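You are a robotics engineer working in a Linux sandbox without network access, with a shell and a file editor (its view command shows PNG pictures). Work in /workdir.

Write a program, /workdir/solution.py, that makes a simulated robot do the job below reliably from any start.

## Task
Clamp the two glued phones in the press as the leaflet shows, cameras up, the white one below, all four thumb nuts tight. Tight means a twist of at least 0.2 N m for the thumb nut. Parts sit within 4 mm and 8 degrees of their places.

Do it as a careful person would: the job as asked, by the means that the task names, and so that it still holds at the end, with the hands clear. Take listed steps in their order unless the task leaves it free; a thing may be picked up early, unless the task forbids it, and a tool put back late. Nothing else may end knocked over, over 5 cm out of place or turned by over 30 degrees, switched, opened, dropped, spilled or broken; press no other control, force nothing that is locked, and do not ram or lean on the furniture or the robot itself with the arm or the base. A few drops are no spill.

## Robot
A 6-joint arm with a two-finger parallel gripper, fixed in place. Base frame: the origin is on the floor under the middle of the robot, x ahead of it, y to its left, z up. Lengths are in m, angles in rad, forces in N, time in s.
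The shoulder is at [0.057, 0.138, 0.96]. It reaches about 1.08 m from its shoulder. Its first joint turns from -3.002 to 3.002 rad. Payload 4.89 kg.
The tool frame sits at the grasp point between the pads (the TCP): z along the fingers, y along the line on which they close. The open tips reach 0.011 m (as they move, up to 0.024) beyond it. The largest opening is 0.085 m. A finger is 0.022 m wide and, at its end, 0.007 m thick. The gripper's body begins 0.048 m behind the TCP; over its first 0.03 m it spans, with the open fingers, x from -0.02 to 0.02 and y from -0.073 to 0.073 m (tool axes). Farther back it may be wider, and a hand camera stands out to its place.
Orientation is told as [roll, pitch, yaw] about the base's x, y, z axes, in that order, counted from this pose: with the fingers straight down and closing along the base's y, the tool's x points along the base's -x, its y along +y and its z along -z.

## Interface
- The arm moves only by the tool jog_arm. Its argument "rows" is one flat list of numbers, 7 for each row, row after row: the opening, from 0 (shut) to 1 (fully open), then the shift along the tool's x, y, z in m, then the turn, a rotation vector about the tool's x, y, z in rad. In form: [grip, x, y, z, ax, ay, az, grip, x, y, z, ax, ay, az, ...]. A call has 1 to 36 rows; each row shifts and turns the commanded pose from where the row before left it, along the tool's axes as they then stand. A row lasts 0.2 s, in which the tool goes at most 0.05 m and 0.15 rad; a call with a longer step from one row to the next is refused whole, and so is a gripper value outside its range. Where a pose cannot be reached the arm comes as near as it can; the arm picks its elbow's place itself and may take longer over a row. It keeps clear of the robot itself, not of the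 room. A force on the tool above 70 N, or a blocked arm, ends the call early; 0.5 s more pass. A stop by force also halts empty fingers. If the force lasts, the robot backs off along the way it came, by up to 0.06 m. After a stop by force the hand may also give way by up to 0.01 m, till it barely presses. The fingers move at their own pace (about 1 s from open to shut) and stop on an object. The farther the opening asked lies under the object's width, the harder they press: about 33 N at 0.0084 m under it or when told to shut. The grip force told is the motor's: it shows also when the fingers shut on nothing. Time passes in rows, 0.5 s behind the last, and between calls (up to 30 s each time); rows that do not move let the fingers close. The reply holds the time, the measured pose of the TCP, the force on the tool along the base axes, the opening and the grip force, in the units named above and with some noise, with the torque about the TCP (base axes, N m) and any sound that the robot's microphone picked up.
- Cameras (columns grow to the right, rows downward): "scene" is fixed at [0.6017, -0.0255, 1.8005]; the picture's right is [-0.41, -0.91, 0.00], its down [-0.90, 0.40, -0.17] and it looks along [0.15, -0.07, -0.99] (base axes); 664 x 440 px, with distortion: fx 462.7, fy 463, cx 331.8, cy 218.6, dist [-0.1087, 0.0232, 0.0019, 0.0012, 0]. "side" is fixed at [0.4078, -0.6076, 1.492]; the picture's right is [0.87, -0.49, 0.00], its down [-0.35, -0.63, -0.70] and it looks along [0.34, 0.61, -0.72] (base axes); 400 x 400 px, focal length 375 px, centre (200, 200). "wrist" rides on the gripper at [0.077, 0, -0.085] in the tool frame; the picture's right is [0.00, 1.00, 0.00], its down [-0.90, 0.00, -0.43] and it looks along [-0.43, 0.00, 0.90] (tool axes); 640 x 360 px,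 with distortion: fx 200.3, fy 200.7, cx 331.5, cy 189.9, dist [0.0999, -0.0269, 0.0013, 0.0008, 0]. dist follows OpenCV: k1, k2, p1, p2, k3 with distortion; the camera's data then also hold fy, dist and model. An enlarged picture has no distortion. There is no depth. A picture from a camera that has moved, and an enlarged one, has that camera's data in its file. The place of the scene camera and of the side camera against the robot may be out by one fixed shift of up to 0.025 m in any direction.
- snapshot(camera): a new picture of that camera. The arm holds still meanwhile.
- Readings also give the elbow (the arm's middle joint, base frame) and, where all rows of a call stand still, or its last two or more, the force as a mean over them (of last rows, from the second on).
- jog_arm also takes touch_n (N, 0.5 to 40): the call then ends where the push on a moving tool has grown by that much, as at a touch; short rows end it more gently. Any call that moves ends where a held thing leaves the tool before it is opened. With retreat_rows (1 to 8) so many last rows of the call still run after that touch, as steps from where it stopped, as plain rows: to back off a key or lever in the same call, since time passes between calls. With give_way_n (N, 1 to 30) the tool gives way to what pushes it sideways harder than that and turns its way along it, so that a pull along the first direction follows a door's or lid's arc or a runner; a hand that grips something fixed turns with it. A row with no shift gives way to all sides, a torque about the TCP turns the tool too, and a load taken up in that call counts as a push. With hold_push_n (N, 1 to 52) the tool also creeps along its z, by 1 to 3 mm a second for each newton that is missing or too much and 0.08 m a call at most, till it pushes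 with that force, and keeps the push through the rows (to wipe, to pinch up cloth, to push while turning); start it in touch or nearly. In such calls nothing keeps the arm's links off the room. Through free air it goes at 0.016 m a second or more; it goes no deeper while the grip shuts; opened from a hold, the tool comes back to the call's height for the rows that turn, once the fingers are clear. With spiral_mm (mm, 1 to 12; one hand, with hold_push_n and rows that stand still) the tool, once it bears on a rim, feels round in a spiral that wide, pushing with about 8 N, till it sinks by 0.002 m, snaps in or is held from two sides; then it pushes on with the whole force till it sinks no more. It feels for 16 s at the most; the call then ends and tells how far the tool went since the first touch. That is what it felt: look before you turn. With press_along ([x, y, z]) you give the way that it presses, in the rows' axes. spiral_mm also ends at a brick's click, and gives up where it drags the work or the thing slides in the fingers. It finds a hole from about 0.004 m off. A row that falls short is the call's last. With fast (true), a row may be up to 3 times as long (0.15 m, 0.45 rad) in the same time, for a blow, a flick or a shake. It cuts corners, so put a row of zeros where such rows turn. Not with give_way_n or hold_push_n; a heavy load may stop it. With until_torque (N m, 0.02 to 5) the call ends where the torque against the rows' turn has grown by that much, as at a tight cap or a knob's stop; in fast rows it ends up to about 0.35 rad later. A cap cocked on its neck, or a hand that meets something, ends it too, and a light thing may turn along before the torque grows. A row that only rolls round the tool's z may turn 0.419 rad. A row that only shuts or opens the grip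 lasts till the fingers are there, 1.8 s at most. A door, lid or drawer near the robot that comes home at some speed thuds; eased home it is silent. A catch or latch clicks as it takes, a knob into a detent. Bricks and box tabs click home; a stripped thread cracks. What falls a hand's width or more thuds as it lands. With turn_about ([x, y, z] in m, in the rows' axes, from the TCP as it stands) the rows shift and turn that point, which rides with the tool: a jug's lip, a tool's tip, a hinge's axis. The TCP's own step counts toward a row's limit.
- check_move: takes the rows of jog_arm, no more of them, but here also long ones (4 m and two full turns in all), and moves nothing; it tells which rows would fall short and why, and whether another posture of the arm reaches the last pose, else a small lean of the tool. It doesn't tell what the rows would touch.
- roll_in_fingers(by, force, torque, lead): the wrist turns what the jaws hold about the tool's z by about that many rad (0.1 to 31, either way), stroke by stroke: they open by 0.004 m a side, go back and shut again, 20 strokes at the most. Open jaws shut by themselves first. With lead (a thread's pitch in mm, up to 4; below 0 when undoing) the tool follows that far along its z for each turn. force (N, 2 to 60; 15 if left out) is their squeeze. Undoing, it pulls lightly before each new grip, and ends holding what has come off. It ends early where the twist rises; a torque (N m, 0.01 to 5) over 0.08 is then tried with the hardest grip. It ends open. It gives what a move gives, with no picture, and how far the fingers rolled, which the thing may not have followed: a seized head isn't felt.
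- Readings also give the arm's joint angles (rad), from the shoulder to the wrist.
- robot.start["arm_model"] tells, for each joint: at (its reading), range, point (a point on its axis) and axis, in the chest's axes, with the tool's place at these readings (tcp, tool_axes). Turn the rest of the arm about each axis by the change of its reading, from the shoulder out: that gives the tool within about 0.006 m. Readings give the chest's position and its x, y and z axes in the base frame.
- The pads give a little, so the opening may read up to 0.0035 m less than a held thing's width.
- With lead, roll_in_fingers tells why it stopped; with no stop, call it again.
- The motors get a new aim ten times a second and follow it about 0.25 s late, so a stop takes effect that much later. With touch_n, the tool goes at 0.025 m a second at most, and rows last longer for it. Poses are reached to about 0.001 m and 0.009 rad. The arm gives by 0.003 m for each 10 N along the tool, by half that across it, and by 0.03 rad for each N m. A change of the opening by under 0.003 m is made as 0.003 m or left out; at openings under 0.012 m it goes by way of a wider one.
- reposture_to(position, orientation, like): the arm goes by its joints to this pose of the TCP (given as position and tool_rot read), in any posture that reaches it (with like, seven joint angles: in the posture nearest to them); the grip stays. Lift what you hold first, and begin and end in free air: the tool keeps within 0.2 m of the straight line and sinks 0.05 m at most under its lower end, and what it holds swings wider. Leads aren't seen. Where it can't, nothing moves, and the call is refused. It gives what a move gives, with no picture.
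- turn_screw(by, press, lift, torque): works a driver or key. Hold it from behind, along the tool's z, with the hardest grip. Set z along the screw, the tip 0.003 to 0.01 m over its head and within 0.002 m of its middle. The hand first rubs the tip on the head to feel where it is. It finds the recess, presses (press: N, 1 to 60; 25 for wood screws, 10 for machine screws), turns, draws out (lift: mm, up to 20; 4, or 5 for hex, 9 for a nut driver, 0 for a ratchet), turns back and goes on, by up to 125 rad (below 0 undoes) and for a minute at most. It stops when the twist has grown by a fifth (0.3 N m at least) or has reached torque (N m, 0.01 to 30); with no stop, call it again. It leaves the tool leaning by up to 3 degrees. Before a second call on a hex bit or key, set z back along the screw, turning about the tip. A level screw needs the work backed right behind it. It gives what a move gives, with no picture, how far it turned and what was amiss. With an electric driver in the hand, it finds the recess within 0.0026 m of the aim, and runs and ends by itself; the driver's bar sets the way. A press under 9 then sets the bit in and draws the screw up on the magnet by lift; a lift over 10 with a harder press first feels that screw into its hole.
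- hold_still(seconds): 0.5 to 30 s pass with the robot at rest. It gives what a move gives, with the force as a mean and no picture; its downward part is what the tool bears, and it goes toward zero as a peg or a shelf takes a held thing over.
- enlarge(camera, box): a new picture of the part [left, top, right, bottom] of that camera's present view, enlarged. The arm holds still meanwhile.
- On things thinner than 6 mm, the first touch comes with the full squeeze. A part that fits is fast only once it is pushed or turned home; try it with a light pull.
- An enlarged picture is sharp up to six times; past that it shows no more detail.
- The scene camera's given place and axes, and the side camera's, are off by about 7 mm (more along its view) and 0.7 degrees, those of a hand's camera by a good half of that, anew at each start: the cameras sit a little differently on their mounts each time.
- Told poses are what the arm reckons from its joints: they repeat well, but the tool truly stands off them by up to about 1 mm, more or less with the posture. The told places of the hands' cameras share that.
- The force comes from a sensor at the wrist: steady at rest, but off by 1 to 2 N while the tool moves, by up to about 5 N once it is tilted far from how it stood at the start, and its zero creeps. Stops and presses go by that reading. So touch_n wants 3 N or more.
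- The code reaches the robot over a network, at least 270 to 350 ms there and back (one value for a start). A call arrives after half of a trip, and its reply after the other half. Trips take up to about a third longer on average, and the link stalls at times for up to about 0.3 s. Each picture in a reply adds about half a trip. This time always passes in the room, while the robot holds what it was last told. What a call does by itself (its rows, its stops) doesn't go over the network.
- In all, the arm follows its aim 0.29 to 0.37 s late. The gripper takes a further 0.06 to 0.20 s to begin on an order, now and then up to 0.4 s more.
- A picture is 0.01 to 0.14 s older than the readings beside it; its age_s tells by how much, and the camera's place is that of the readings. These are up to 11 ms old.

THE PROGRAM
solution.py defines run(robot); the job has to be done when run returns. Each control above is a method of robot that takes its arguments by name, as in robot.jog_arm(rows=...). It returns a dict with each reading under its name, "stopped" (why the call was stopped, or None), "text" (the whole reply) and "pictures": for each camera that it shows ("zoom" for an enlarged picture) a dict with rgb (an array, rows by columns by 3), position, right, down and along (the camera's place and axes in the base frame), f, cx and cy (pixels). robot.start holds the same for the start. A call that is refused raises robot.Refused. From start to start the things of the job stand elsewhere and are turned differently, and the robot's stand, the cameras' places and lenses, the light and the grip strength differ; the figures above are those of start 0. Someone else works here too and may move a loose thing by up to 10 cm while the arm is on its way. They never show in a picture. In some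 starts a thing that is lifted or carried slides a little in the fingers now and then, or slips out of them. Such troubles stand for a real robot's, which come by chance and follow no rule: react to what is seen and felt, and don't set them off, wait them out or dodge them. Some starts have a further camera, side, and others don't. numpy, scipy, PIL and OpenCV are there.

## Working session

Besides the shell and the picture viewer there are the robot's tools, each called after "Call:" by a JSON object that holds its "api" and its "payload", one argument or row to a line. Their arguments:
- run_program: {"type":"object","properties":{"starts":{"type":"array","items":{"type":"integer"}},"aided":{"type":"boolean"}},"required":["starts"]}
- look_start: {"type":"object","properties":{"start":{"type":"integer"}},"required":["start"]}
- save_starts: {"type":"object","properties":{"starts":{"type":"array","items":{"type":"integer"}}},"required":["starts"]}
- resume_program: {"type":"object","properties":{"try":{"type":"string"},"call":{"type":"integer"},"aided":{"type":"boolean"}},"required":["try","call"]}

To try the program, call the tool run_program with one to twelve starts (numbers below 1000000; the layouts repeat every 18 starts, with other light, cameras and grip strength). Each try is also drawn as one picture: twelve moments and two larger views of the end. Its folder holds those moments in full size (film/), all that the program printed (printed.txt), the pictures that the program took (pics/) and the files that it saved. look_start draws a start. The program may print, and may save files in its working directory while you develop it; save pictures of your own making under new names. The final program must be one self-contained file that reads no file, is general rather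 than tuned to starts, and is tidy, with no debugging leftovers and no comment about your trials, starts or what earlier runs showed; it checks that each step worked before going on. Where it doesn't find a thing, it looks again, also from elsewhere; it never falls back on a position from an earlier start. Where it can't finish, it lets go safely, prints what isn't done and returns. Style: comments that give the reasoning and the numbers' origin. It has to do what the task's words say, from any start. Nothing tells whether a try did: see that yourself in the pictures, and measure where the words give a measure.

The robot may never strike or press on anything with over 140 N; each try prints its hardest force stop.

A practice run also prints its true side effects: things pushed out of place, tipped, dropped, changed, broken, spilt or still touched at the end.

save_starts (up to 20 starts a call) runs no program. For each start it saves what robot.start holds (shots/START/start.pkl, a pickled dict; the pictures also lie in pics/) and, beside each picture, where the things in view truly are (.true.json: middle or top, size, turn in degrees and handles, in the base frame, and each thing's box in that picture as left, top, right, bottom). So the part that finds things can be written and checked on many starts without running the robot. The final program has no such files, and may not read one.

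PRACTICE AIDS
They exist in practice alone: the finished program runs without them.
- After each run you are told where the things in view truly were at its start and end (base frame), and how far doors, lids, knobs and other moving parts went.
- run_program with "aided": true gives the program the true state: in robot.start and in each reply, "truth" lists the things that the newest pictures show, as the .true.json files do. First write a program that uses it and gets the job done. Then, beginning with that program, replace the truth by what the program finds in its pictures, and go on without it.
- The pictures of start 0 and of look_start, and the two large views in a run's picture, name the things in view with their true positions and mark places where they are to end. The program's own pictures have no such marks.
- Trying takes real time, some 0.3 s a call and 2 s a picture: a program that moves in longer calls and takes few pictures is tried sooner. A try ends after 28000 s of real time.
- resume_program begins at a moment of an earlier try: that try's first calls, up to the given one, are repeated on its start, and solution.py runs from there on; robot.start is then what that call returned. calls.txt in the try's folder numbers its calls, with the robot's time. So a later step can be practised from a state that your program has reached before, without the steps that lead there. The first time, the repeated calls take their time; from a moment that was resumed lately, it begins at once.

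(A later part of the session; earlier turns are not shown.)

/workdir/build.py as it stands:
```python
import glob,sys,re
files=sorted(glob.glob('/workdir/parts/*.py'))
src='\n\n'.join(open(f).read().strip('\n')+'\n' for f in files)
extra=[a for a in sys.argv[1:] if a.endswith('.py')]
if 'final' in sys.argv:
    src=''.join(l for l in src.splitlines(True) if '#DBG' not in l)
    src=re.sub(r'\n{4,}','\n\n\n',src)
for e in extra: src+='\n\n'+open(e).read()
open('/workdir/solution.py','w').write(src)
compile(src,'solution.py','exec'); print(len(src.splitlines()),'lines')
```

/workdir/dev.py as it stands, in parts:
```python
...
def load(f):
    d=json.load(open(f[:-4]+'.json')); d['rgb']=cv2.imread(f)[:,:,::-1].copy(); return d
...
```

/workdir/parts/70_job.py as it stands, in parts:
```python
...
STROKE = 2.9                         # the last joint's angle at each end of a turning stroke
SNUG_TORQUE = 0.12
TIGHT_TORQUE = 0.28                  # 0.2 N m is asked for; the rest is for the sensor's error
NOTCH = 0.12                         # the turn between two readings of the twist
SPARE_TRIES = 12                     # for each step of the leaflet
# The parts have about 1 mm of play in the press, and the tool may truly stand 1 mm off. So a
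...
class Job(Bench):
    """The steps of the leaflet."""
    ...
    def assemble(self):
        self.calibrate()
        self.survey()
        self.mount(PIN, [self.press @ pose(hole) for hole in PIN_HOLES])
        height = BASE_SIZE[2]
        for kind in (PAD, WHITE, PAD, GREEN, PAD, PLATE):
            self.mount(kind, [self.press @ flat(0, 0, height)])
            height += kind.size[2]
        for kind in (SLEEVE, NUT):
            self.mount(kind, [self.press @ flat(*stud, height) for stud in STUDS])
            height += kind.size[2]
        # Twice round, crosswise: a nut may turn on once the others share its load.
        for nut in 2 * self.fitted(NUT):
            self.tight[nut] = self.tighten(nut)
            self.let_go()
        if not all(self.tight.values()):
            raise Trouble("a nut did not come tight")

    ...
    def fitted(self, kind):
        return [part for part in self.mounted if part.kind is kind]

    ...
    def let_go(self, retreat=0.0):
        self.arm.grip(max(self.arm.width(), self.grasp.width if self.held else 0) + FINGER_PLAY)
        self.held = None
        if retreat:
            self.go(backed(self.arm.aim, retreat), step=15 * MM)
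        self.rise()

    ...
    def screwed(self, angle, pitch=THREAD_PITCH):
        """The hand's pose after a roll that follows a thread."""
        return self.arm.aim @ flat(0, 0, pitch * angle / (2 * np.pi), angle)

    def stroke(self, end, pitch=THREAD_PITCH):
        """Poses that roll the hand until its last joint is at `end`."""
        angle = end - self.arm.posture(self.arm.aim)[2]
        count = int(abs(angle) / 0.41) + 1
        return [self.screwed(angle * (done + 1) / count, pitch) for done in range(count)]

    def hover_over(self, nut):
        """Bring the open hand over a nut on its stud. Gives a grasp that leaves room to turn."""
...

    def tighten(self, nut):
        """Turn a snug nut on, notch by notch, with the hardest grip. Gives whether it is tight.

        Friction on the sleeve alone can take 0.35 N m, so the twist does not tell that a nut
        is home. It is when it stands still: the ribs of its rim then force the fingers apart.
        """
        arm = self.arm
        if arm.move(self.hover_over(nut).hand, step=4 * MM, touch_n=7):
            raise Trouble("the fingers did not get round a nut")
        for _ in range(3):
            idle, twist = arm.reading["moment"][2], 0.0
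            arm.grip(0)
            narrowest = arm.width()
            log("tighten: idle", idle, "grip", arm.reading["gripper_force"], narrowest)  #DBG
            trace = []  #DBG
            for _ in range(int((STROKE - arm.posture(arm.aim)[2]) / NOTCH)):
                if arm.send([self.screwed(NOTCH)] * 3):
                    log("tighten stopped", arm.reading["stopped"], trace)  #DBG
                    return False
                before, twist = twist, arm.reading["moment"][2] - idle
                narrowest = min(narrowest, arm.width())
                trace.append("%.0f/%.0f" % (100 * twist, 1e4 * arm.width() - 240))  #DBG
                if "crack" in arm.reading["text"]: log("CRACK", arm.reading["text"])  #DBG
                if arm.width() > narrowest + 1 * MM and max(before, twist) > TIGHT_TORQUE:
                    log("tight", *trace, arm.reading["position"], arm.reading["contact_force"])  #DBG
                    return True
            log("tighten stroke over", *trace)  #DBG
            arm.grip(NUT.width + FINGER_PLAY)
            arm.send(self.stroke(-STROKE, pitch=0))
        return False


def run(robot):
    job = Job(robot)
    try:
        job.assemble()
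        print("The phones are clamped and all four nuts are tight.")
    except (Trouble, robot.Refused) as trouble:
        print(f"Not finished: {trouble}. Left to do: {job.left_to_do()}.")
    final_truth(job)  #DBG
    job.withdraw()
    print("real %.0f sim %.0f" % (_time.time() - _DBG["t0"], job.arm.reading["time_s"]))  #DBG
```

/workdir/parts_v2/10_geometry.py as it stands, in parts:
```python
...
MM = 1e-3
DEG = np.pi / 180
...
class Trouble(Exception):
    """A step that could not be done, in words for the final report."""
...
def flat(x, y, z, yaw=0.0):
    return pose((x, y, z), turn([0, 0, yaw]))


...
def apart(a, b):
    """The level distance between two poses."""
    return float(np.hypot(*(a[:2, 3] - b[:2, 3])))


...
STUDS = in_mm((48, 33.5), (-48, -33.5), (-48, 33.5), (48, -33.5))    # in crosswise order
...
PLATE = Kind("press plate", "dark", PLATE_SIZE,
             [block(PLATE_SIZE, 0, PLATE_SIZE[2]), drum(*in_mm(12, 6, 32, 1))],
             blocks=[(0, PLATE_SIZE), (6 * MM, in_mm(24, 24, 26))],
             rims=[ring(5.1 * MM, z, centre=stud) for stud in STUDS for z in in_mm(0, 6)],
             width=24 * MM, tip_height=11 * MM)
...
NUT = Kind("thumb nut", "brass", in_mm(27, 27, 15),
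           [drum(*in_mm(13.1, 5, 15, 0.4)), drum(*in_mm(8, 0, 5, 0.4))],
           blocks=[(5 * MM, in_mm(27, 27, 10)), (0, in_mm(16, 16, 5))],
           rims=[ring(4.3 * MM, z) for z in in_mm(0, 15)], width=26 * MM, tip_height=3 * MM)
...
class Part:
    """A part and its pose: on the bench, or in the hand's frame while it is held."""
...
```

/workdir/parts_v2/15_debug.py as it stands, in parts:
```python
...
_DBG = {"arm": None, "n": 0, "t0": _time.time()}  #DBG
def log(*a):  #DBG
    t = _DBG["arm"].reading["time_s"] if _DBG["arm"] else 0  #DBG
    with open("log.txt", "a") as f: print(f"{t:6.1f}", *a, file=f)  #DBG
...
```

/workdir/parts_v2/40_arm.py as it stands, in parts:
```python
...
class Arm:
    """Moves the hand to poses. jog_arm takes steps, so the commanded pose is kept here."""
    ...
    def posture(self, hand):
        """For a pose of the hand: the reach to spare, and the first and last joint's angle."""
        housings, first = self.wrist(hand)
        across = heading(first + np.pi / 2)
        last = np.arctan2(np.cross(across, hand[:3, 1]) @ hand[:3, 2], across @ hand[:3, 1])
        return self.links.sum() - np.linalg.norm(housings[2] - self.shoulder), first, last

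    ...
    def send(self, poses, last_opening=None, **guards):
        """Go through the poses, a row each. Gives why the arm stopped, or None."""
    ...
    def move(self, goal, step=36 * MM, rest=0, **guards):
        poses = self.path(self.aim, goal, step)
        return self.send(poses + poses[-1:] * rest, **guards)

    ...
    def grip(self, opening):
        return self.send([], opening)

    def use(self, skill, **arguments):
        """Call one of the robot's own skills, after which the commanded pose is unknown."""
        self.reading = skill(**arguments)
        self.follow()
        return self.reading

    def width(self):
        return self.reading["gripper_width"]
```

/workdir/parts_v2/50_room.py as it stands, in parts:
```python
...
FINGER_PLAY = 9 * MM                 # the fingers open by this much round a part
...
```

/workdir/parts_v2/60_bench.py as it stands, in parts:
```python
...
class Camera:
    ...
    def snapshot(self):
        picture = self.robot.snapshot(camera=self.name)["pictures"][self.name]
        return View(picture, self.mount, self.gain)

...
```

```bash
cd /workdir && cat ev.sh; for s in 66 67 68 69 70 71 72 73 74 75 76 77; do echo "== $s"; grep -E "LOST|blocked|shove|straighten|fell|undo|examined|go stopped|go failed|spiral|set aside" runs/025_start$s/log.txt | cut -c1-150 | head -24; done
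```

```text
#!/bin/bash
# ev.sh run start [max] : events of a try
grep -E "CHAOS|LOST|examined|spiral|blocked|shove|set aside|go stopped|go failed|undo|spots|fell|none|insert short ([4-9]|[1-9][0-9])|pull.*False|confirm 0.[0-2]|poke|straighten|pin check" runs/$1_start$2/log.txt | cut -c1-${4:-150} | head -${3:-40}
== 66
== 67
  99.0 LOST stop pin 0.0 [70.   0.6 86.1] [ 1.272e+02 -1.273e+02  1.000e-01] stopped in row 4: the held thing left the tool; the commande
 123.8 examined stop pin [70.  0.] score 0.59 at [68.9 -3.4 33. ] lean 0 s011 
 199.3 go stopped: stopped in row 7: the held thing left the tool; the commanded pose is  0.048
 199.3 LOST white phone 0.048 [  3.   -4.7 146.7] [  -0.8 -180.     0.4] stopped in row 7: the held thing left the tool; the commande
 225.4 examined white phone [ 3. -5.] score 0.82 at [25.7  5.7 52.6] lean 21 s018 
 251.7 set aside short 0.8 lean 7 at [  97. -129.    8.] True
 279.6 examined white phone [  97. -129.] score 0.83 at [  96.8 -128.6    6.2] lean 0 s020 
 319.5 straighten [-3.1 -3.8  0. ]
 327.4 shoved None [-0.2, 0.0, -0.1]
 359.6 examined silicone pad [-201.  -63.] score 0.97 at [-275.8  -53.8    4. ] lean 0 s027 
 385.6 examined silicone pad [-276.  -54.] score 0.94 at [-275.7  -53.8    4. ] lean 0 s028 
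 411.3 go stopped: stopped in row 9: the held thing left the tool; the commanded pose is  0.0461
 411.3 LOST silicone pad 0.0461 [ -0.    0.4 148.4] [-1.798e+02 -1.000e-01 -2.000e-01] stopped in row 9: the held thing left the tool; the commande
 432.8 examined silicone pad [0. 0.] score 0.73 at [ 0.7  4.7 60.5] lean 51 s029 
 454.4 LOST silicone pad 0.0 [ 0.4 27.  89.5] [   0.4 -169.8   59.5] 
 483.8 examined silicone pad [1. 4.] score 0.88 at [-0.3  0.3 40. ] lean 0 s030 
 483.8 fell into its seat
 536.2 go stopped: stopped in row 5: the held thing left the tool; the commanded pose is  0.044
 536.2 LOST silicone pad 0.044 [-69.    8.1 148.1] [180.    1.3  -0.2] stopped in row 5: the held thing left the tool; the commande
 557.9 examined silicone pad [-68.   8.] score 0.80 at [-93.6  34.1  21.1] lean 19 s038 
 587.7 set aside short -0.6 lean 0 at [-204.  -89.    2.] True
 932.0 go stopped: stopped in row 6: the held thing left the tool; the commanded pose is  0.0168
 932.0 LOST thumb nut 0.0168 [ -13.8 -167.9  133.5] [-103.2  147.3    0. ] stopped in row 6: the held thing left the tool; the commande
 957.0 examined thumb nut [ -14. -168.] score 0.89 at [ -36.  -178.2   13.1] lean 90 s067 
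== 68
 303.8 examined press plate [247.  34.] score 0.83 at [245.9  34.5   4.2] lean 0 s028 
 367.9 spiral short 1.0 [-2.  -0.4] time_s: 367.9
 392.2 go stopped: stopped in row 8: the held thing left the tool; the commanded pose is  0.0079
 392.2 LOST buffer sleeve 0.0079 [-78.9 -36.4 151.8] [-177.9   27.2    0.8] stopped in row 8: the held thing left the tool; the commande
 415.1 examined buffer sleeve [-79. -36.] score 0.96 at [-153.7  -43.4    7. ] lean 0 s035 
 441.9 examined buffer sleeve [-154.  -43.] score 0.97 at [-153.7  -43.5    7. ] lean 0 s036 
 469.8 spiral short 0.8 [-0.7 -0.4] time_s: 469.8
== 69
== 70
 175.8 examined white phone [ 238. -158.] score 0.60 at [ 183.8 -154.7    6.8] lean 0 s016 
 445.4 spiral short 1.1 [-1.1  0.2] time_s: 445.4
 486.8 spiral short -1.2 [-1.   1.5] time_s: 486.8
== 71
 293.2 go stopped: stopped in row 7: the held thing left the tool; the commanded pose is  0.0145
 293.2 LOST press plate 0.0145 [237.9  70.3 160.2] [ -0.2 179.9  -0.2] stopped in row 7: the held thing left the tool; the commande
 319.1 examined press plate [238.  70.] score 0.75 at [237.9  70.4   3. ] lean 0 s031 
 399.5 spiral short 0.8 [ 1.1 -2.4] time_s: 399.5
 467.9 spiral short 1.4 [ 1.7 -2.4] time_s: 467.9
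== 72
== 73
 171.0 examined white phone [ 194. -166.] score 0.88 at [ 137.3 -177.3    6. ] lean 0 s016 
 418.1 spiral short 1.7 [-0.6  0.1] time_s: 418.1
 446.8 spiral short 0.9 [-0.9 -0.5] time_s: 446.8
 474.2 spiral short 1.2 [-0.4  0.7] time_s: 474.2
 653.2 set aside short -2.0 lean 0 at [199.  54.   0.] True
 825.9 set aside short -2.0 lean 0 at [199. -66.   0.] True
== 74
 430.9 go stopped: stopped in row 14: the held thing left the tool; the commanded pose is 0.0172
 430.9 LOST thumb nut 0.0172 [ 93.1 -98.  152.5] [164.5 -72.9  -0.4] stopped in row 14: the held thing left the tool; the command
 454.2 examined thumb nut [ 93. -98.] score 0.93 at [  98.6 -117.    10. ] lean 0 s043 
== 75
  93.3 spiral short -1.4 [1.4 0.1] time_s: 93.3
 178.1 go stopped: stopped in row 5: the held thing left the tool; the commanded pose is  0.0479
 178.1 LOST white phone 0.0479 [ 236.2 -174.6  118.3] [ -10.8 -179.5   -0.2] stopped in row 5: the held thing left the tool; the commande
 203.0 examined white phone [ 236. -175.] score 0.83 at [ 235.3 -175.9    5. ] lean 0 s016 
== 76
 355.9 spiral short 1.2 [-0.3  0.4] time_s: 355.9
== 77
  89.1 go stopped: stopped in row 10: the held thing left the tool; the commanded pose is 0.0
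  89.1 LOST stop pin 0.0 [ 71.    0.8 185. ] [ 127.1 -127.4   -0.3] stopped in row 10: the held thing left the tool; the command
 111.6 examined stop pin [71.  1.] score 0.86 at [31.8 21.6 23.1] lean 90 s010 
 142.6 set aside short -0.6 lean 90 at [  22. -160.    5.] True
 171.0 examined stop pin [  22. -160.] score 0.82 at [  -1.2 -145.6    5. ] lean 90 s011 
```

```bash
cd /workdir && for s in 66 74; do echo "== $s"; grep -E " tight |tighten st|CRACK" runs/025_start$s/log.txt | cut -c1-300; done; grep -E "stroke [0-9]" runs/025_start66/log.txt | cut -c1-140 | head -32; grep "insert short" runs/025_start66/log.txt | cut -c1-140
```

```text
== 66
 873.5 tight 3/27 1/27 5/27 6/27 8/27 9/27 10/27 12/27 18/27 17/27 10/25 -2/20 16/8 18/8 23/8 29/8 27/8 32/8 29/13 24/13 38/13 32/13 44/13 55/15 42/25 [0.7731, -0.1281, 0.838] [-1.7, -0.4, -1.0]
 923.8 tight 9/8 12/8 13/8 15/8 16/8 19/8 24/8 24/8 22/8 24/8 33/8 34/8 33/8 31/8 26/13 40/13 39/13 44/13 41/13 38/13 42/13 49/15 47/25 [0.7055, -0.0324, 0.8379] [0.5, 4.6, -0.8]
 976.0 tight 2/25 3/25 2/25 2/25 2/25 1/25 3/25 6/25 4/25 8/25 8/25 13/25 16/25 22/25 22/25 28/25 32/25 27/27 17/27 7/25 -9/15 38/8 41/13 58/13 55/20 [0.7733, -0.0326, 0.838] [0.0, 3.5, -1.2]
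1026.1 tight -1/13 -1/13 2/13 2/13 4/13 1/13 0/13 1/13 3/13 4/8 5/8 8/8 9/8 14/8 18/8 24/8 19/8 30/8 41/13 49/13 28/13 54/13 47/20 [0.706, -0.1285, 0.8378] [3.4, 0.8, -4.5]
1048.2 tight 17/27 0/20 -2/13 67/13 49/25 [0.7733, -0.1288, 0.8376] [-3.6, -1.1, 0.2]
1076.6 tight -10/15 6/8 19/8 23/8 25/8 36/8 36/13 44/13 52/13 56/15 36/25 [0.706, -0.0326, 0.8377] [1.3, -1.0, -6.5]
1098.3 tight 21/27 7/25 -15/15 24/8 56/15 38/25 [0.773, -0.0324, 0.8378] [0.4, -0.6, -1.8]
1122.2 tight -11/15 13/8 40/8 34/13 47/13 47/13 49/15 40/25 [0.7057, -0.1296, 0.8378] [-3.6, -1.6, -4.5]
== 74
 927.9 tight 6/13 7/13 5/13 9/13 7/13 10/13 14/13 15/9 15/9 12/9 44/13 35/20 [0.773, -0.0275, 0.8382] [-0.8, -0.4, -3.2]
 976.2 tight 6/28 7/28 10/28 9/28 7/28 11/28 11/28 8/28 9/28 12/28 12/28 9/28 2/24 -6/20 6/9 7/9 10/9 14/9 17/9 39/13 27/20 [0.7065, 0.069, 0.8384] [1.4, -3.2, 0.2]
1018.1 tight 4/13 5/13 4/13 8/13 3/13 7/13 7/13 6/13 7/13 8/13 12/13 8/13 11/13 18/13 18/13 41/15 29/24 [0.773, 0.0683, 0.8381] [-2.8, -0.2, -0.1]
1068.5 tight 2/13 0/13 1/13 2/13 3/13 4/13 6/13 5/13 5/13 10/9 13/9 19/9 9/9 8/9 12/9 18/9 11/9 20/9 20/13 25/13 31/13 19/13 31/20 [0.7065, -0.0273, 0.8381] [0.0, -0.6, -3.0]
1093.4 tight 19/28 11/28 3/20 19/13 34/15 30/24 [0.7729, -0.0276, 0.8381] [-0.4, -1.1, -2.4]
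1108.7 tight 33/15 30/24 [0.7068, 0.0688, 0.8384] [0.1, -3.8, -0.4]
1126.0 tight -2/20 10/13 30/15 18/24 [0.7731, 0.0687, 0.8381] [-0.3, -0.4, -3.4]
1145.0 tight 1/24 3/13 40/15 17/24 [0.7063, -0.0275, 0.8378] [0.4, -0.8, -4.0]
 466.4 stroke 0 short 6.4 [0.4 0.3] [0.3, -0.3, -0.5] 0.0248 
 477.8 stroke 1 short 5.0 [-0.4  0.2] [-0.2, 0.3, 2.2] 0.0267 
 489.5 stroke 2 short 3.4 [0.3 0.3] [1.9, 3.8, 1.9] 0.0265 
 502.3 stroke 3 short 1.4 [0.2 0.2] [2.2, 3.8, -0.4] 0.0253 
 514.1 stroke 4 short 0.1 [0.2 0.3] [2.6, 2.9, -0.1] 0.0267 
 523.1 stroke 5 short -0.2 [-0.1  0.1] [0.0, 0.7, -0.5] 0.0253 stopped in row 3: the torque grew by the amount as
 572.3 stroke 0 short 6.4 [0.8 0.3] [0.9, 3.1, 1.1] 0.0248 
 583.8 stroke 1 short 4.4 [0.3 0.6] [2.0, 4.0, -0.4] 0.0267 
 596.1 stroke 2 short 2.9 [0.1 0.6] [2.0, 2.9, -0.1] 0.0253 
 609.3 stroke 3 short 1.4 [0.1 0.4] [2.9, 2.2, 0.1] 0.0265 
 621.7 stroke 4 short -0.1 [-0.1  0.6] [0.0, 0.1, -0.2] 0.0253 stopped in row 14: the torque grew by the amount a
 667.2 stroke 0 short 6.8 [0.1 0.3] [1.3, 3.5, 1.3] 0.0267 
 679.4 stroke 1 short 5.3 [-0.7  0.3] [-1.5, 3.4, 1.7] 0.0253 
 691.5 stroke 2 short 3.7 [0.9 0.1] [2.0, 2.4, 1.2] 0.0267 
 703.0 stroke 3 short 2.2 [0.4 0.5] [1.4, 3.4, 1.3] 0.0265 
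 715.2 stroke 4 short -0.0 [0.  0.3] [2.8, 3.8, -0.3] 0.0253 
 724.8 stroke 5 short -0.1 [-0.2  0.1] [0.5, 0.6, -0.4] 0.0267 stopped in row 4: the torque grew by the amount as
 768.3 stroke 0 short 6.8 [0.3 0.2] [-0.1, 0.4, 2.1] 0.0267 
 779.9 stroke 1 short 4.8 [0.2 0.2] [-1.6, 3.3, -0.4] 0.0265 
 792.1 stroke 2 short 3.7 [0.4 0.3] [0.9, 3.4, 1.0] 0.0248 
 804.1 stroke 3 short 2.5 [0.6 0.1] [2.9, 1.7, 1.2] 0.0267 
 815.6 stroke 4 short 0.1 [-0.   0.3] [0.0, 0.9, -0.5] 0.0253 stopped in row 15: the torque grew by the amount a
  76.9 insert short 0.2  [-0.2, -0.2, 3.6] 0.01
 108.8 insert short -0.1  [-0.1, 0.4, 4.1] 0.01
 148.0 insert short -0.2 stopped in row 21: the force on the tool changed b [0.4, -0.4, 0.9] 0.0545
 175.6 insert short 1.0 stopped in row 19: the force on the tool changed b [0.3, -0.1, 0.8] 0.0568
 205.7 insert short -0.0 stopped in row 16: the force on the tool changed b [0.6, -0.5, 0.6] 0.0545
 240.0 insert short 0.2 stopped in row 14: the force on the tool changed b [0.7, 0.7, 0.8] 0.0573
 274.8 insert short -0.7  [-0.1, -0.7, 2.7] 0.0545
 307.5 insert short 0.8 stopped in row 10: the force on the tool changed b [-0.2, -0.4, -2.3] 0.0235
 339.5 insert short 1.1  [-1.5, 1.2, 6.3] 0.0168
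 364.5 insert short 1.1  [-0.9, 1.0, 5.3] 0.0168
 393.1 insert short 1.6  [-0.8, 0.4, 5.1] 0.0175
 418.1 insert short 0.8 stopped in row 8: the force on the tool changed by [0.6, -0.5, 0.6] 0.018
```

```bash
cd /workdir
grep -m1 "tighten: idle" runs/025_start74/log.txt runs/025_start66/log.txt; awk '$2>895 && $2<915' runs/025_start74/calls.txt; echo; awk '$2>822 && $2<840' runs/025_start66/calls.txt; grep -m1 "^ *[0-9.]* press \[" runs/025_start74/log.txt runs/025_start66/log.txt
```

```text
runs/025_start74/log.txt: 907.6 tighten: idle 0.0 grip 22.8 0.0255
runs/025_start66/log.txt: 833.9 tighten: idle 0.0 grip 42.2 0.0267
424 895.6 s jog_arm
425 897.2 s jog_arm
426 897.6 s enlarge
427 902.5 s jog_arm
428 903.9 s jog_arm
429 906.0 s jog_arm
430 907.6 s jog_arm
431 909.2 s jog_arm
432 910.8 s jog_arm
433 912.5 s jog_arm
434 914.0 s jog_arm

416 827.3 s jog_arm
417 829.0 s jog_arm
418 830.4 s jog_arm
419 832.3 s jog_arm
420 833.9 s jog_arm
421 835.4 s jog_arm
422 837.0 s jog_arm
423 838.5 s jog_arm
runs/025_start74/log.txt:  38.3 press [739.9  20.7 729.8] [ -0.  -0. -90.] mount [-1.6 -2.  -0.4] [-0.2  0.2 -0.6] scene [18.6 17.9 24.9] [0.  0.  0.5]
runs/025_start66/log.txt:  35.0 press [739.6 -80.4 729.6] [  0.    0.  -89.8] mount [ 0.6 -1.8 -7.2] [ 0.1 -0.2  0.3] scene [ 7.9 -2.3 23.4] [ 0.   0.  -0.3]
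```

```bash
cd /workdir && python3 - <<'EOF'
p='parts/70_job.py'
s=open(p).read()
s=s.replace('''TIGHT_TORQUE = 0.28                  # 0.2 N m is asked for; the rest is for the sensor's error
NOTCH = 0.12                         # the turn between two readings of the twist
''','''TIGHT_TORQUE = 0.26                  # 0.2 N m is asked for; the rest is for the sensor's error
NOTCH = 45 * DEG / 6                 # a nut has eight ribs, and is felt six times from rib to rib
''')
old=s[s.index('    def tighten(self, nut):'):s.index('\n\ndef run(robot):')]
new='''    def tighten(self, nut):
        """Turn a snug nut as far as it goes. Gives whether it is tight."""
        arm = self.arm
        if arm.move(self.hover_over(nut).hand, step=4 * MM, touch_n=7):
            raise Trouble("the fingers did not get round a nut")
        for _ in range(3):
            if self.twist_home():
                return True
            arm.grip(NUT.width + FINGER_PLAY)
            arm.send(self.stroke(-STROKE, pitch=0))
        return False

    def twist_home(self):
        """One slow stroke with the hardest grip. Gives whether the nut has come home.

        Friction on the sleeve alone can take 0.5 N m, so the twist does not tell. A nut is
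        home when it stands still: one rib after the other then forces the fingers apart.
        """
        arm = self.arm
        idle = arm.reading["moment"][2]
        arm.grip(0)
        twists, widths, last_rib = [], [arm.width()], -np.inf
        log("tighten: idle", idle, "grip", arm.reading["gripper_force"], widths)  #DBG
        trace = []  #DBG
        for notch in range(int((STROKE - arm.posture(arm.aim)[2]) / NOTCH)):
            if arm.send([self.screwed(NOTCH)] * 3):
                log("tighten stopped", arm.reading["stopped"], trace)  #DBG
                break
            twists.append(arm.reading["moment"][2] - idle)
            widths.append(arm.width())
            trace.append("%.0f/%.0f" % (100 * twists[-1], 1e4 * arm.width() - 240))  #DBG
            if "crack" in arm.reading["text"]: log("CRACK", arm.reading["text"])  #DBG
            if widths[-2] <= min(widths) + 1 * MM < widths[-1]:      # the ribs add 2 mm
                if notch - last_rib <= 6 and max(twists[-6:]) > TIGHT_TORQUE:
                    log("tight", *trace, arm.reading["position"], arm.reading["contact_force"])  #DBG
                    return True
                last_rib = notch
        log("tighten stroke over", *trace)  #DBG
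        return False
'''
s=s.replace(old,new)
open(p,'w').write(s)
EOF
cat > xtight.py <<'EOF'


def run(robot):
    job = Job.__new__(Job)
    job.robot = robot
    job.arm = arm = Arm(robot); job.arm.opening = job.arm.width()
    _DBG["arm"] = job.arm
    job.level = 0.7297
    job.press = flat(0.7398, -0.0804 if arm.aim[1, 3] < -0.06 else 0.0207, 0.7297, -np.pi / 2)
    job.mat = np.array([[-0.35, -0.25], [0.33, 0.13]])
    job.rack = None; job.surroundings = []; job.loose = []; job.held = None; job.clue = None
    job.mounted = [Part(PLATE, job.press @ flat(0, 0, 0.062))] + [Part(NUT, job.press @ flat(*stud, 0.082)) for stud in STUDS]
    def nut_truth(nut):
        t = robot.snapshot(camera="wrist").get("truth") or []
        t = [x for x in t if "nut" in str(x.get("name"))]
        x = min(t, key=lambda x: np.hypot(*(np.array(x["centre"][:2]) - nut.frame[:2, 3])))
        return x["yaw"], x["foot_top_z"]
    for nut in 2 * job.fitted(NUT):
        ok = job.tighten(nut)
        log("RESULT", ok, nut_truth(nut))
        job.let_go()
    for nut in job.fitted(NUT):
        arm.move(job.hover_over(nut).hand, step=4 * MM, touch_n=7)
        idle = arm.reading["moment"][2]
        arm.grip(0)
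        for k in range(8):
            arm.send([job.screwed(NOTCH / 2)] * 3)
            if arm.reading["moment"][2] - idle > 0.25: break
        held = [round(arm.reading["moment"][2] - idle, 2)]
        for k in range(3):
            held.append(round(arm.use(robot.hold_still, seconds=3)["moment"][2] - idle, 2))
        log("HOLD", held, nut_truth(nut))
        for row, limit in ((0.41, 0.5), (0.41, 0.65), (0.41, 0.8), (0.41, 1.0), (0.15, 0.5), (0.15, 0.65), (0.15, 0.8)):
            arm.grip(NUT.width + FINGER_PLAY)
            arm.send(job.stroke(-1.0, pitch=0))
            arm.grip(0)
            n = int(1.7 / row)
            stopped = arm.send([job.screwed(row * (i + 1), 0) for i in range(n)], until_torque=limit)
            log("DYN", row, limit, (stopped or "-")[:45], nut_truth(nut), "crack" in arm.reading["text"], arm.reading["contact_force"])
        job.let_go()
EOF
python3 build.py xtight.py
```

```text
2204 lines
```

Call:
{"api": "resume_program", "payload": {
  "try": "025_start66",
  "call": 416,
  "aided": true
}}

```text
start 66: the program ran to its end; ended at 1568 s after 424 calls; force stops 0; side effects: none; picture: runs/026_start66/film.png
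truly, at the start (base frame, m): silicone pad middle [0.611, 0.253, 0.734], turned 115.0 degrees; glued phone middle [0.581, -0.206, 0.735], turned -84.0 degrees; silicone pad middle [0.979, 0.219, 0.734], turned -21.0 degrees; glued phone middle [0.667, -0.304, 0.735], turned -93.0 degrees; silicone pad middle [0.736, 0.201, 0.734], turned 79.0 degrees; press plate middle [0.787, -0.305, 0.746], turned -104.0 degrees; stop pin middle [0.845, 0.145, 0.761], turned -90.0 degrees; stop pin middle [0.845, 0.105, 0.761], turned -90.0 degrees; buffer sleeve middle [0.591, -0.084, 0.737], turned -85.0 degrees; buffer sleeve middle [0.645, -0.104, 0.737], turned -56.0 degrees; buffer sleeve middle [0.592, 0.041, 0.737], turned -25.0 degrees; buffer sleeve middle [0.837, -0.14, 0.737], turned 165.0 degrees; thumb nut middle [0.651, 0.131, 0.737], turned 3.0 degrees; thumb nut middle [0.785, 0.094, 0.737], turned 74.0 degrees; thumb nut middle [0.69, 0.063, 0.737], turned 29.0 degrees; thumb nut middle [0.522, -0.343, 0.737], turned 44.0 degrees
truly, at the end (base frame, m): silicone pad middle [0.74, -0.08, 0.751], turned 89.0 degrees; glued phone middle [0.741, -0.079, 0.76], turned -91.0 degrees; silicone pad middle [0.74, -0.08, 0.787], turned -91.0 degrees; glued phone middle [0.74, -0.082, 0.778], turned -91.0 degrees; silicone pad middle [0.74, -0.079, 0.769], turned 90.0 degrees; press plate middle [0.74, -0.08, 0.807], turned -91.0 degrees; stop pin middle [0.739, -0.151, 0.763], turned -90.0 degrees; stop pin middle [0.74, -0.01, 0.763], turned -90.0 degrees; buffer sleeve middle [0.707, -0.031, 0.806], turned -83.0 degrees; buffer sleeve middle [0.774, -0.033, 0.806], turned -46.0 degrees; buffer sleeve middle [0.773, -0.128, 0.806], turned -35.0 degrees; buffer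 sleeve middle [0.706, -0.127, 0.806], turned 144.0 degrees; thumb nut middle [0.706, -0.032, 0.82], turned 14.0 degrees; thumb nut middle [0.706, -0.128, 0.82], turned 118.0 degrees; thumb nut middle [0.773, -0.032, 0.82], turned -80.0 degrees; thumb nut middle [0.773, -0.128, 0.82], turned -86.0 degrees
```

```bash
cd /workdir && grep -vE "best of|idle" runs/026_start66/log.txt | cut -c1-330
```

```text
 880.0 tight 3/27 3/27 3/27 6/27 7/27 9/27 12/27 16/27 15/27 3/25 -12/15 16/8 16/8 22/8 21/8 27/8 32/8 31/13 46/13 33/13 48/13 57/15 40/25 30/27 12/27 -2/20 19/8 53/15 41/25 [0.7732, -0.1291, 0.8379] [-0.2, -0.2, -3.1]
 880.0 RESULT True (-86.0, [0.813, 0.828])
 949.3 tight 11/8 13/8 16/8 18/8 16/8 21/8 18/8 17/8 24/8 31/8 34/8 40/8 33/13 37/13 39/13 41/13 45/13 52/13 33/13 47/15 43/25 30/27 19/27 3/25 -17/15 48/13 55/15 34/25 26/27 9/27 -1/25 -9/13 50/13 36/25 [0.7059, -0.0335, 0.838] [-2.4, -0.2, -2.5]
 949.3 RESULT True (63.0, [0.813, 0.828])
1012.6 tight 1/25 2/25 0/25 2/25 1/25 1/25 1/25 3/25 4/25 8/25 11/25 12/25 16/25 19/25 26/25 27/27 14/27 10/27 -5/20 14/8 32/13 52/13 55/20 40/27 20/27 4/25 -17/15 47/13 53/20 [0.7735, -0.0326, 0.8379] [1.5, -1.2, -5.9]
1012.6 RESULT True (-80.0, [0.813, 0.828])
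1073.2 tight 3/13 1/13 -1/13 2/13 0/8 1/8 1/8 -1/8 0/8 -2/8 4/8 7/8 10/8 14/8 19/8 29/8 34/8 38/13 47/13 44/13 39/15 27/25 25/27 13/27 1/25 -20/13 66/13 34/20 [0.7063, -0.128, 0.8378] [-1.3, -0.9, -3.7]
1073.2 RESULT True (143.0, [0.813, 0.828])
1105.9 tight 10/27 -3/20 13/8 59/15 43/25 28/27 13/27 -1/20 8/8 56/15 43/25 [0.7733, -0.1277, 0.8379] [-2.6, 0.9, -0.8]
1105.9 RESULT True (-86.0, [0.813, 0.828])
1144.2 tight 9/25 -4/15 16/8 21/8 26/8 29/8 38/13 43/13 50/13 49/25 19/27 19/27 3/25 -19/15 37/13 39/20 [0.7066, -0.0319, 0.8378] [1.0, 0.1, -0.7]
1144.2 RESULT True (15.0, [0.813, 0.828])
1177.2 tight 18/27 -14/25 -16/15 49/13 52/20 35/27 18/27 0/25 -16/15 52/13 50/20 29/27 [0.7735, -0.0321, 0.8377] [1.4, 0.7, -3.0]
1177.2 RESULT True (-80.0, [0.813, 0.828])
1211.0 tight 7/25 -13/15 41/8 38/13 42/13 55/13 55/20 28/27 22/27 3/25 -10/20 25/8 55/20 [0.7059, -0.1277, 0.8379] [-1.8, 2.5, -4.0]
1211.0 RESULT True (118.0, [0.813, 0.828])
1248.2 HOLD [0.55, 0.42, 0.34, 0.33] (-86.0, [0.813, 0.828])
1255.7 DYN 0.41 0.5 stopped in row 3: the torque grew by the amou (-66.0, [0.813, 0.828]) False [2.4, 1.7, -0.7]
1262.8 DYN 0.41 0.65 - (-86.0, [0.813, 0.828]) False [0.5, 0.4, -0.7]
1270.3 DYN 0.41 0.8 - (-86.0, [0.813, 0.828]) False [0.0, 0.5, -0.7]
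1279.1 DYN 0.41 1.0 - (-86.0, [0.813, 0.828]) False [-1.4, -0.5, -0.9]
1287.0 DYN 0.15 0.5 stopped in row 4: the torque grew by the amou (-86.0, [0.813, 0.828]) False [0.4, 0.0, -0.5]
1294.8 DYN 0.15 0.65 stopped in row 9: the torque grew by the amou (-86.0, [0.813, 0.828]) False [0.2, 0.0, -0.5]
1303.8 DYN 0.15 0.8 - (-86.0, [0.813, 0.828]) False [-0.1, -0.3, -0.4]
1341.7 HOLD [0.43, 0.29, 0.27, 0.27] (14.0, [0.813, 0.828])
1349.2 DYN 0.41 0.5 stopped in row 3: the torque grew by the amou (14.0, [0.813, 0.828]) False [0.2, 0.9, -0.4]
1356.5 DYN 0.41 0.65 - (14.0, [0.813, 0.828]) False [1.7, 2.1, -0.8]
1364.5 DYN 0.41 0.8 - (14.0, [0.813, 0.828]) False [2.2, 3.8, -0.3]
1373.2 DYN 0.41 1.0 - (14.0, [0.813, 0.828]) False [0.7, 4.4, -0.3]
1381.4 DYN 0.15 0.5 stopped in row 3: the torque grew by the amou (14.0, [0.813, 0.828]) False [-0.2, 0.0, -0.3]
1388.9 DYN 0.15 0.65 stopped in row 9: the torque grew by the amou (14.0, [0.813, 0.828]) False [0.2, 0.1, -0.4]
1398.0 DYN 0.15 0.8 - (14.0, [0.813, 0.828]) False [0.2, 3.3, -0.9]
1425.5 HOLD [0.27, 0.17, 0.1, 0.1] (-80.0, [0.813, 0.828])
1432.7 DYN 0.41 0.5 stopped in row 3: the torque grew by the amou (-80.0, [0.813, 0.828]) False [0.2, 0.2, 0.3]
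1439.6 DYN 0.41 0.65 - (-80.0, [0.813, 0.828]) False [0.0, 0.0, 0.0]
1447.2 DYN 0.41 0.8 - (-80.0, [0.813, 0.828]) False [-0.2, -0.1, 0.3]
1454.6 DYN 0.41 1.0 - (-80.0, [0.813, 0.828]) False [-0.5, -0.2, -0.1]
1461.3 DYN 0.15 0.5 stopped in row 4: the torque grew by the amou (-80.0, [0.813, 0.828]) False [-0.2, -0.1, 0.0]
1467.6 DYN 0.15 0.65 stopped in row 4: the torque grew by the amou (-80.0, [0.813, 0.828]) False [-0.3, -0.4, -0.6]
1476.5 DYN 0.15 0.8 - (-80.0, [0.813, 0.828]) False [-0.2, -0.4, -0.2]
1503.6 HOLD [0.68, 0.45, 0.44, 0.37] (118.0, [0.813, 0.828])
1510.5 DYN 0.41 0.5 stopped in row 3: the torque grew by the amou (118.0, [0.813, 0.828]) False [0.1, 1.4, 0.1]
1517.8 DYN 0.41 0.65 - (118.0, [0.813, 0.828]) False [-1.0, -3.1, -0.1]
1526.3 DYN 0.41 0.8 - (118.0, [0.813, 0.828]) False [0.2, 0.0, -4.5]
1535.3 DYN 0.41 1.0 - (118.0, [0.813, 0.828]) False [-1.3, -1.0, -0.2]
1543.0 DYN 0.15 0.5 stopped in row 6: the torque grew by the amou (118.0, [0.813, 0.828]) False [-0.3, 0.3, 0.0]
1552.3 DYN 0.15 0.65 - (118.0, [0.813, 0.828]) False [-1.8, 0.8, 0.2]
1563.1 DYN 0.15 0.8 - (118.0, [0.813, 0.828]) False [-0.3, -0.5, 0.4]
```

```bash
cd /workdir && python3 - <<'EOF'
p='parts/70_job.py'
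s=open(p).read()
s=s.replace('''NOTCH = 45 * DEG / 6                 # a nut has eight ribs, and is felt six times from rib to rib
''','''NOTCHES = 6                          # a nut is felt so often from one of its eight ribs to the next
NOTCH = 45 * DEG / NOTCHES
''')
s=s.replace('''        # Twice round, crosswise: a nut may turn on once the others share its load.
        for nut in 2 * self.fitted(NUT):
            self.tight[nut] = self.tighten(nut)
            self.let_go()
''','''        # Crosswise until none turns any more: a nut may go on once the others share its load.
        for _ in range(4):
            turned = [self.tighten(nut) for nut in self.fitted(NUT)]
            if not any(turned):
                break
''')
old=s[s.index('    def tighten(self, nut):'):s.index('\n\ndef run(robot):')]
new='''    def tighten(self, nut):
        """Turn a snug nut as far as it goes, and note if it is tight. Gives whether it turned."""
        arm, felt = self.arm, []
        if arm.move(self.hover_over(nut).hand, step=4 * MM, touch_n=7):
            raise Trouble("the fingers did not get round a nut")
        for _ in range(3):
            self.tight[nut], widths = self.twist_home()
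            felt += widths
            if self.tight[nut]:
                break
            arm.grip(NUT.width + FINGER_PLAY)
            arm.send(self.stroke(-STROKE, pitch=0))
        self.let_go()
        # While a nut stands still, the opening repeats from rib to rib.
        return any(abs(one - other) > 1 * MM for one, other in zip(felt, felt[NOTCHES:]))

    def twist_home(self):
        """One slow stroke with the hardest grip. Gives whether the nut is tight, and the openings.

        Friction on the sleeve alone can take 0.5 N m, so the twist does not tell that a nut is
        home. It is once it stands still: rib after rib then forces the fingers 2 mm apart.
        """
        arm = self.arm
        idle = arm.reading["moment"][2]
        arm.grip(0)
        twists, widths, last_rib = [], [arm.width()], -np.inf
        log("tighten: idle", idle, "grip", arm.reading["gripper_force"], widths)  #DBG
        trace = []  #DBG
        for notch in range(int((STROKE - arm.posture(arm.aim)[2]) / NOTCH)):
            if arm.send([self.screwed(NOTCH)] * 3):
                log("tighten stopped", arm.reading["stopped"], trace)  #DBG
                break
            twists.append(arm.reading["moment"][2] - idle)
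            widths.append(arm.width())
            trace.append("%.0f/%.0f" % (100 * twists[-1], 1e4 * arm.width() - 240))  #DBG
            if "crack" in arm.reading["text"]: log("CRACK", arm.reading["text"])  #DBG
            if widths[-2] <= min(widths) + 1 * MM < widths[-1]:
                if notch - last_rib <= NOTCHES and max(twists[-NOTCHES:]) > TIGHT_TORQUE:
                    log("tight", *trace, arm.reading["position"], arm.reading["contact_force"])  #DBG
                    return True, widths
                last_rib = notch
        log("tighten stroke over", *trace)  #DBG
        return False, widths
'''
s=s.replace(old,new)
open(p,'w').write(s)
EOF
python3 - <<'EOF'
s=open('/workdir/xtight.py').read()
s=s[:s.index("    for nut in 2 * job.fitted(NUT):")]+'''    job.tight = {}
    for _ in range(4):
        turned = []
        for nut in job.fitted(NUT):
            turned.append(job.tighten(nut))
            log("RESULT", turned[-1], job.tight[nut], nut_truth(nut))
        if not any(turned): break
    for nut in job.fitted(NUT):
        arm.move(job.hover_over(nut).hand, step=4 * MM, touch_n=7)
        arm.grip(0)
        arm.send([job.screwed(0.1 * (i + 1), 0) for i in range(30)])
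        log("DYN", nut_truth(nut))
        job.let_go()
'''
open('/workdir/xtight.py','w').write(s)
EOF
python3 build.py xtight.py
```

```text
2200 lines
```

Call:
{"api": "resume_program", "payload": {
  "try": "025_start74",
  "call": 426,
  "aided": true
}}

```text
start 74: the program ran to its end; ended at 1344 s after 234 calls; force stops 0; side effects: none; picture: runs/027_start74/film.png
truly, at the start (base frame, m): silicone pad middle [0.585, 0.188, 0.734], turned -96.0 degrees; glued phone middle [0.586, -0.179, 0.735], turned -91.0 degrees; silicone pad middle [0.677, 0.196, 0.734], turned -86.0 degrees; glued phone middle [0.674, -0.182, 0.735], turned -101.0 degrees; silicone pad middle [0.733, 0.395, 0.734], turned 0.0 degrees; press plate middle [0.797, -0.226, 0.746], turned -112.0 degrees; stop pin middle [0.845, 0.245, 0.761], turned -90.0 degrees; stop pin middle [0.845, 0.205, 0.761], turned -90.0 degrees; buffer sleeve middle [0.764, 0.225, 0.737], turned -153.0 degrees; buffer sleeve middle [0.748, 0.172, 0.737], turned 53.0 degrees; buffer sleeve middle [0.525, 0.059, 0.737], turned -28.0 degrees; buffer sleeve middle [0.643, 0.06, 0.737], turned -16.0 degrees; thumb nut middle [0.618, -0.013, 0.737], turned 86.0 degrees; thumb nut middle [0.55, -0.049, 0.737], turned -31.0 degrees; thumb nut middle [0.517, -0.116, 0.737], turned 130.0 degrees; thumb nut middle [0.845, -0.076, 0.737], turned -109.0 degrees
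truly, at the end (base frame, m): silicone pad middle [0.74, 0.022, 0.752], turned -90.0 degrees; glued phone middle [0.74, 0.022, 0.76], turned -90.0 degrees; silicone pad middle [0.741, 0.022, 0.769], turned -90.0 degrees; glued phone middle [0.741, 0.02, 0.778], turned -90.0 degrees; silicone pad middle [0.74, 0.023, 0.787], turned -90.0 degrees; press plate middle [0.74, 0.02, 0.807], turned -90.0 degrees; stop pin middle [0.739, -0.049, 0.763], turned -90.0 degrees; stop pin middle [0.74, 0.091, 0.763], turned -90.0 degrees; buffer sleeve middle [0.706, -0.027, 0.805], turned -176.0 degrees; buffer sleeve middle [0.774, 0.068, 0.806], turned 38.0 degrees; buffer sleeve middle [0.773, -0.027, 0.805], turned -28.0 degrees; buffer sleeve middle [0.707, 0.069, 0.806], turned -27.0 degrees; thumb nut middle [0.773, 0.069, 0.82], turned 78.0 degrees; thumb nut middle [0.706, 0.069, 0.82], turned -178.0 degrees; thumb nut middle [0.773, -0.027, 0.82], turned 99.0 degrees; thumb nut middle [0.706, -0.027, 0.82], turned -69.0 degrees
```

```bash
cd /workdir && grep -vE "best of|idle" runs/027_start74/log.txt | cut -c1-330
```

```text
 937.1 tight 5/13 8/13 7/13 7/13 8/13 13/13 15/9 16/9 16/9 39/13 33/20 22/28 13/28 5/24 -4/15 30/9 32/20 [0.7738, -0.0273, 0.8383] [0.5, -1.2, -4.0]
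 941.9 RESULT True True (99.0, [0.812, 0.827])
 993.4 tight 7/28 5/28 7/28 9/28 9/28 12/28 16/28 14/28 15/28 11/28 15/28 12/28 -1/24 5/13 8/9 14/9 15/9 13/9 31/20 17/28 13/28 1/28 0/20 20/9 31/20 [0.7063, 0.0687, 0.8383] [1.0, -0.9, 0.1]
 997.6 RESULT True True (-178.0, [0.813, 0.828])
1044.1 tight 3/13 6/13 7/13 8/13 5/13 9/13 7/13 6/13 10/13 14/13 12/13 13/13 15/13 16/13 29/20 23/28 18/28 7/28 -3/20 20/9 32/20 [0.7733, 0.0685, 0.8381] [0.5, -0.8, -1.7]
1048.0 RESULT True True (78.0, [0.812, 0.828])
1105.0 tight 0/13 1/13 4/13 2/13 3/13 8/13 8/13 12/13 5/9 16/9 18/9 20/9 13/9 23/9 23/9 16/9 14/13 18/13 15/13 24/13 32/15 25/24 14/28 1/28 -5/20 11/13 31/15 24/24 [0.7055, -0.0267, 0.8378] [0.0, 0.2, -3.5]
1109.0 RESULT True True (-69.0, [0.812, 0.827])
1140.1 tight 16/28 9/24 -3/15 37/9 35/20 24/28 17/28 6/24 1/15 33/9 33/20 [0.7732, -0.0272, 0.8379] [-4.2, -0.9, -2.4]
1144.5 RESULT False True (99.0, [0.812, 0.827])
1165.0 tight 34/20 26/28 20/28 7/28 3/20 25/9 36/20 [0.7066, 0.0682, 0.838] [-1.5, -1.0, -0.2]
1168.3 RESULT False True (-178.0, [0.813, 0.828])
1221.6 tight -7/20 20/9 33/20 20/28 21/28 8/28 -8/20 20/9 24/20 21/28 11/28 5/28 -4/20 16/9 24/20 25/28 12/28 1/28 -3/20 22/9 25/20 20/28 17/28 5/24 -5/20 25/9 29/20 [0.7742, 0.0677, 0.8382] [1.4, -4.4, -3.5]
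1226.0 RESULT False True (78.0, [0.813, 0.828])
1255.0 tight 3/20 12/13 33/15 25/24 12/28 10/28 -6/20 14/13 25/15 27/24 [0.706, -0.0267, 0.838] [-4.7, -1.3, -0.4]
1258.9 RESULT False True (-69.0, [0.812, 0.827])
1275.5 DYN (99.0, [0.812, 0.827])
1298.0 DYN (-178.0, [0.813, 0.828])
1319.5 DYN (78.0, [0.812, 0.828])
1340.6 DYN (-69.0, [0.812, 0.827])
```

```bash
cd /workdir && sed -i 's/^TIGHT_TORQUE = 0.26 /TIGHT_TORQUE = 0.24 /' parts/70_job.py
grep -E " press \[|adjust|calib" runs/025_start71/log.txt | cut -c1-170; awk '$1>375 && $1<480' runs/025_start71/log.txt | grep -vE "best of|: " | cut -c1-150 | head -60
```

```text
  15.5 calib 0.93 [ 4.3 -3.4 -0. ] [0.  0.  0.1] s001
  19.7 calib 0.95 [ 0.3 -0.7  0.2] [0. 0. 0.] s002
  22.2 calib 0.96 [ 0.6 -0.2 -0.4] [0. 0. 0.] s003
  26.4 calib 0.92 [ 3.7  3.6 -0.2] [0.  0.  0.1] s004
  26.4 adjust median miss 0.08 dz 0.9
  38.3 adjust median miss 0.08 dz 0.0
  38.3 press [788.8  21.4 728.9] [  0.    0.  -89.9] mount [-3.2 -0.5  2.3] [ 0.1 -0.1  0.2] scene [ 1.1 -5.9 14.5] [ 0.   0.  -0.3]
 378.0 gripped 0.0177 True [-0.1  0.  26.4] [ 1.156e+02 -1.378e+02 -1.000e-01] [-0.4, -0.1, 0.6]
 382.9 held buffer sleeve 0.85 [ 1.2  0.  -0.6] [-0.  -0.4 -0. ]
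 382.9   steady 0.94 [0.8 0.1 0. ] [-0. -0.  0.] s037
 385.4 settle [ 0.76 -0.25 -0.51]
 388.1 settle [-0.29  0.18 -0.31]
 403.0 confirm 0.75
 403.0 === mount buffer sleeve real 481
 406.5 sight buffer sleeve 0.98 [ 1.  -0.3 -0.1] [0. 0. 0.] s038
 408.9 sight buffer sleeve 0.99 [ 0.1 -0.4  0. ] [0. 0. 0.] s039
 414.6 gripped 0.018 True [ 0.4  0.  27.5] [ 137.8 -115.6   -0.2] [-0.8, 0.7, 0.3]
 419.3 held buffer sleeve 0.94 [ 1.2  0.  -0.6] [-0.  -0.4 -0. ]
 419.3   steady 0.95 [0.6 0.1 0. ] [-0. -0.  0.] s040
 421.8 settle [ 0.5  -0.22  0.2 ]
 424.6 settle [ 0.4  -0.02 -0.  ]
 427.2 insert short 0.9  [0.3, -1.4, 6.6] 0.018
 431.4 confirm 0.73
 431.4 === mount buffer sleeve real 510
 435.6 sight buffer sleeve 0.96 [-0.3 -0.3 -0.1] [0. 0. 0.] s041
 438.1 sight buffer sleeve 1.0 [ 0.3 -0.2 -0. ] [0. 0. 0.] s042
 443.7 gripped 0.018 True [ 0.2  0.  27.3] [ 137.9 -115.7   -0. ] [-0.4, -0.3, -0.1]
 448.4 held buffer sleeve 0.89 [ 0.9  0.  -0.2] [-0.  -0.3  0. ]
 448.4   steady 0.95 [0.7 0.  0. ] [-0. -0.  0.] s043
 450.9 settle [ 0.55 -0.04 -0.71]
 453.8 settle [ 0.45 -0.14  0.49]
 456.6 settle [-0.18  0.27 -0.32]
 471.1 confirm 0.74
 471.1 === mount buffer sleeve real 560
 476.4 sight buffer sleeve 1.0 [ 0.4 -0.4 -0.1] [0. 0. 0.] s044
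 478.9 sight buffer sleeve 1.0 [-0.2 -0.6  0.1] [0. 0. 0.] s045
```

```bash
cd /workdir && grep -E " press \[|adjust" runs/025_start73/log.txt | cut -c1-170; awk '$1>555 && $1<700' runs/025_start73/log.txt | grep -vE "best of|: " | cut -c1-150 | head -70
```

```text
  25.3 adjust median miss 0.07 dz -0.3
  35.8 adjust median miss 0.07 dz 0.0
  35.8 press [791.1 -29.8 730.4] [  0.   0. -90.] mount [-1.3 -1.1 -7.7] [ 0.2 -0.2 -0.4] scene [ 12.5 -17.3  17.4] [0.  0.  0.5]
 562.8 stroke 2 short 2.6 [0.  0.2] [-7.2, -0.9, 1.3] 0.0252 
 574.9 stroke 3 short 1.6 [2.  0.3] [1.5, 2.1, 0.8] 0.0266 
 586.3 stroke 4 short 0.5 [0.5 0.2] [1.0, 0.2, 1.4] 0.0259 
 601.7 confirm 0.96
 601.7 === mount thumb nut real 817
 606.1 sight thumb nut 0.78 [-1.1 -0.4 -0. ] [0. 0. 0.] s053
 608.4 sight thumb nut 0.81 [-0.  -0.2 -0.1] [0. 0. 0.] s054
 614.0 gripped 0.0263 True [-0.5  0.  26.6] [-1.272e+02  1.272e+02 -1.000e-01] [0.2, -0.1, 1.2]
 619.1 held thumb nut 0.92 [-1.4 -0.1  1. ] [0.  0.5 0. ]
 619.1   steady 0.81 [-0.6 -0.1  0. ] [ 0.   0.2 -0. ] s055
 621.5 settle [ 0.49 -0.16  0.06]
 624.2 settle [ 0.39 -0.06  0.06]
 626.5 nut sunk 0.7 [0.5, -0.2, 1.4]
 630.9 first stroke sunk 2.6 None [-1.0, 2.5, -0.6]
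 632.9 pull sunk -3.3 False [0.4, 0.4, -0.2]
 644.7 held thumb nut 0.84 [-1.7  0.  -0.1] [-0.  -5.3 -0. ]
 644.7   steady 0.58 [-1.5  0.  -0.1] [-0.  -0.1 -0. ] s056
 653.2 set aside short -2.0 lean 0 at [199.  54.   0.] True
 658.3 === mount thumb nut real 902
 661.4 sight thumb nut 0.72 [-0.1 -0.6 -0. ] [0. 0. 0.] s057
 663.7 sight thumb nut 0.82 [-0.3  0.  -0.1] [0. 0. 0.] s058
 669.9 gripped 0.0259 True [-0.4  0.  26.5] [-173.8   46.6   -0.2] [0.9, 0.1, 1.3]
 674.1 held thumb nut 0.91 [-2.3  0.   1.3] [0.  0.3 0. ]
 674.1   steady 0.77 [-1.2 -0.   0. ] [0.  0.2 0. ] s059
 676.5 settle [-0.19  0.48 -0.29]
 679.2 settle [ 0.82 -0.    0.41]
 681.9 settle [0.12 0.4  0.31]
 684.2 nut sunk 4.2 [-0.1, -1.2, -1.2]
 688.0 first stroke sunk 2.6 None [0.8, 0.5, 2.2]
 689.9 pull sunk -2.6 False [0.3, -0.3, -0.3]
```

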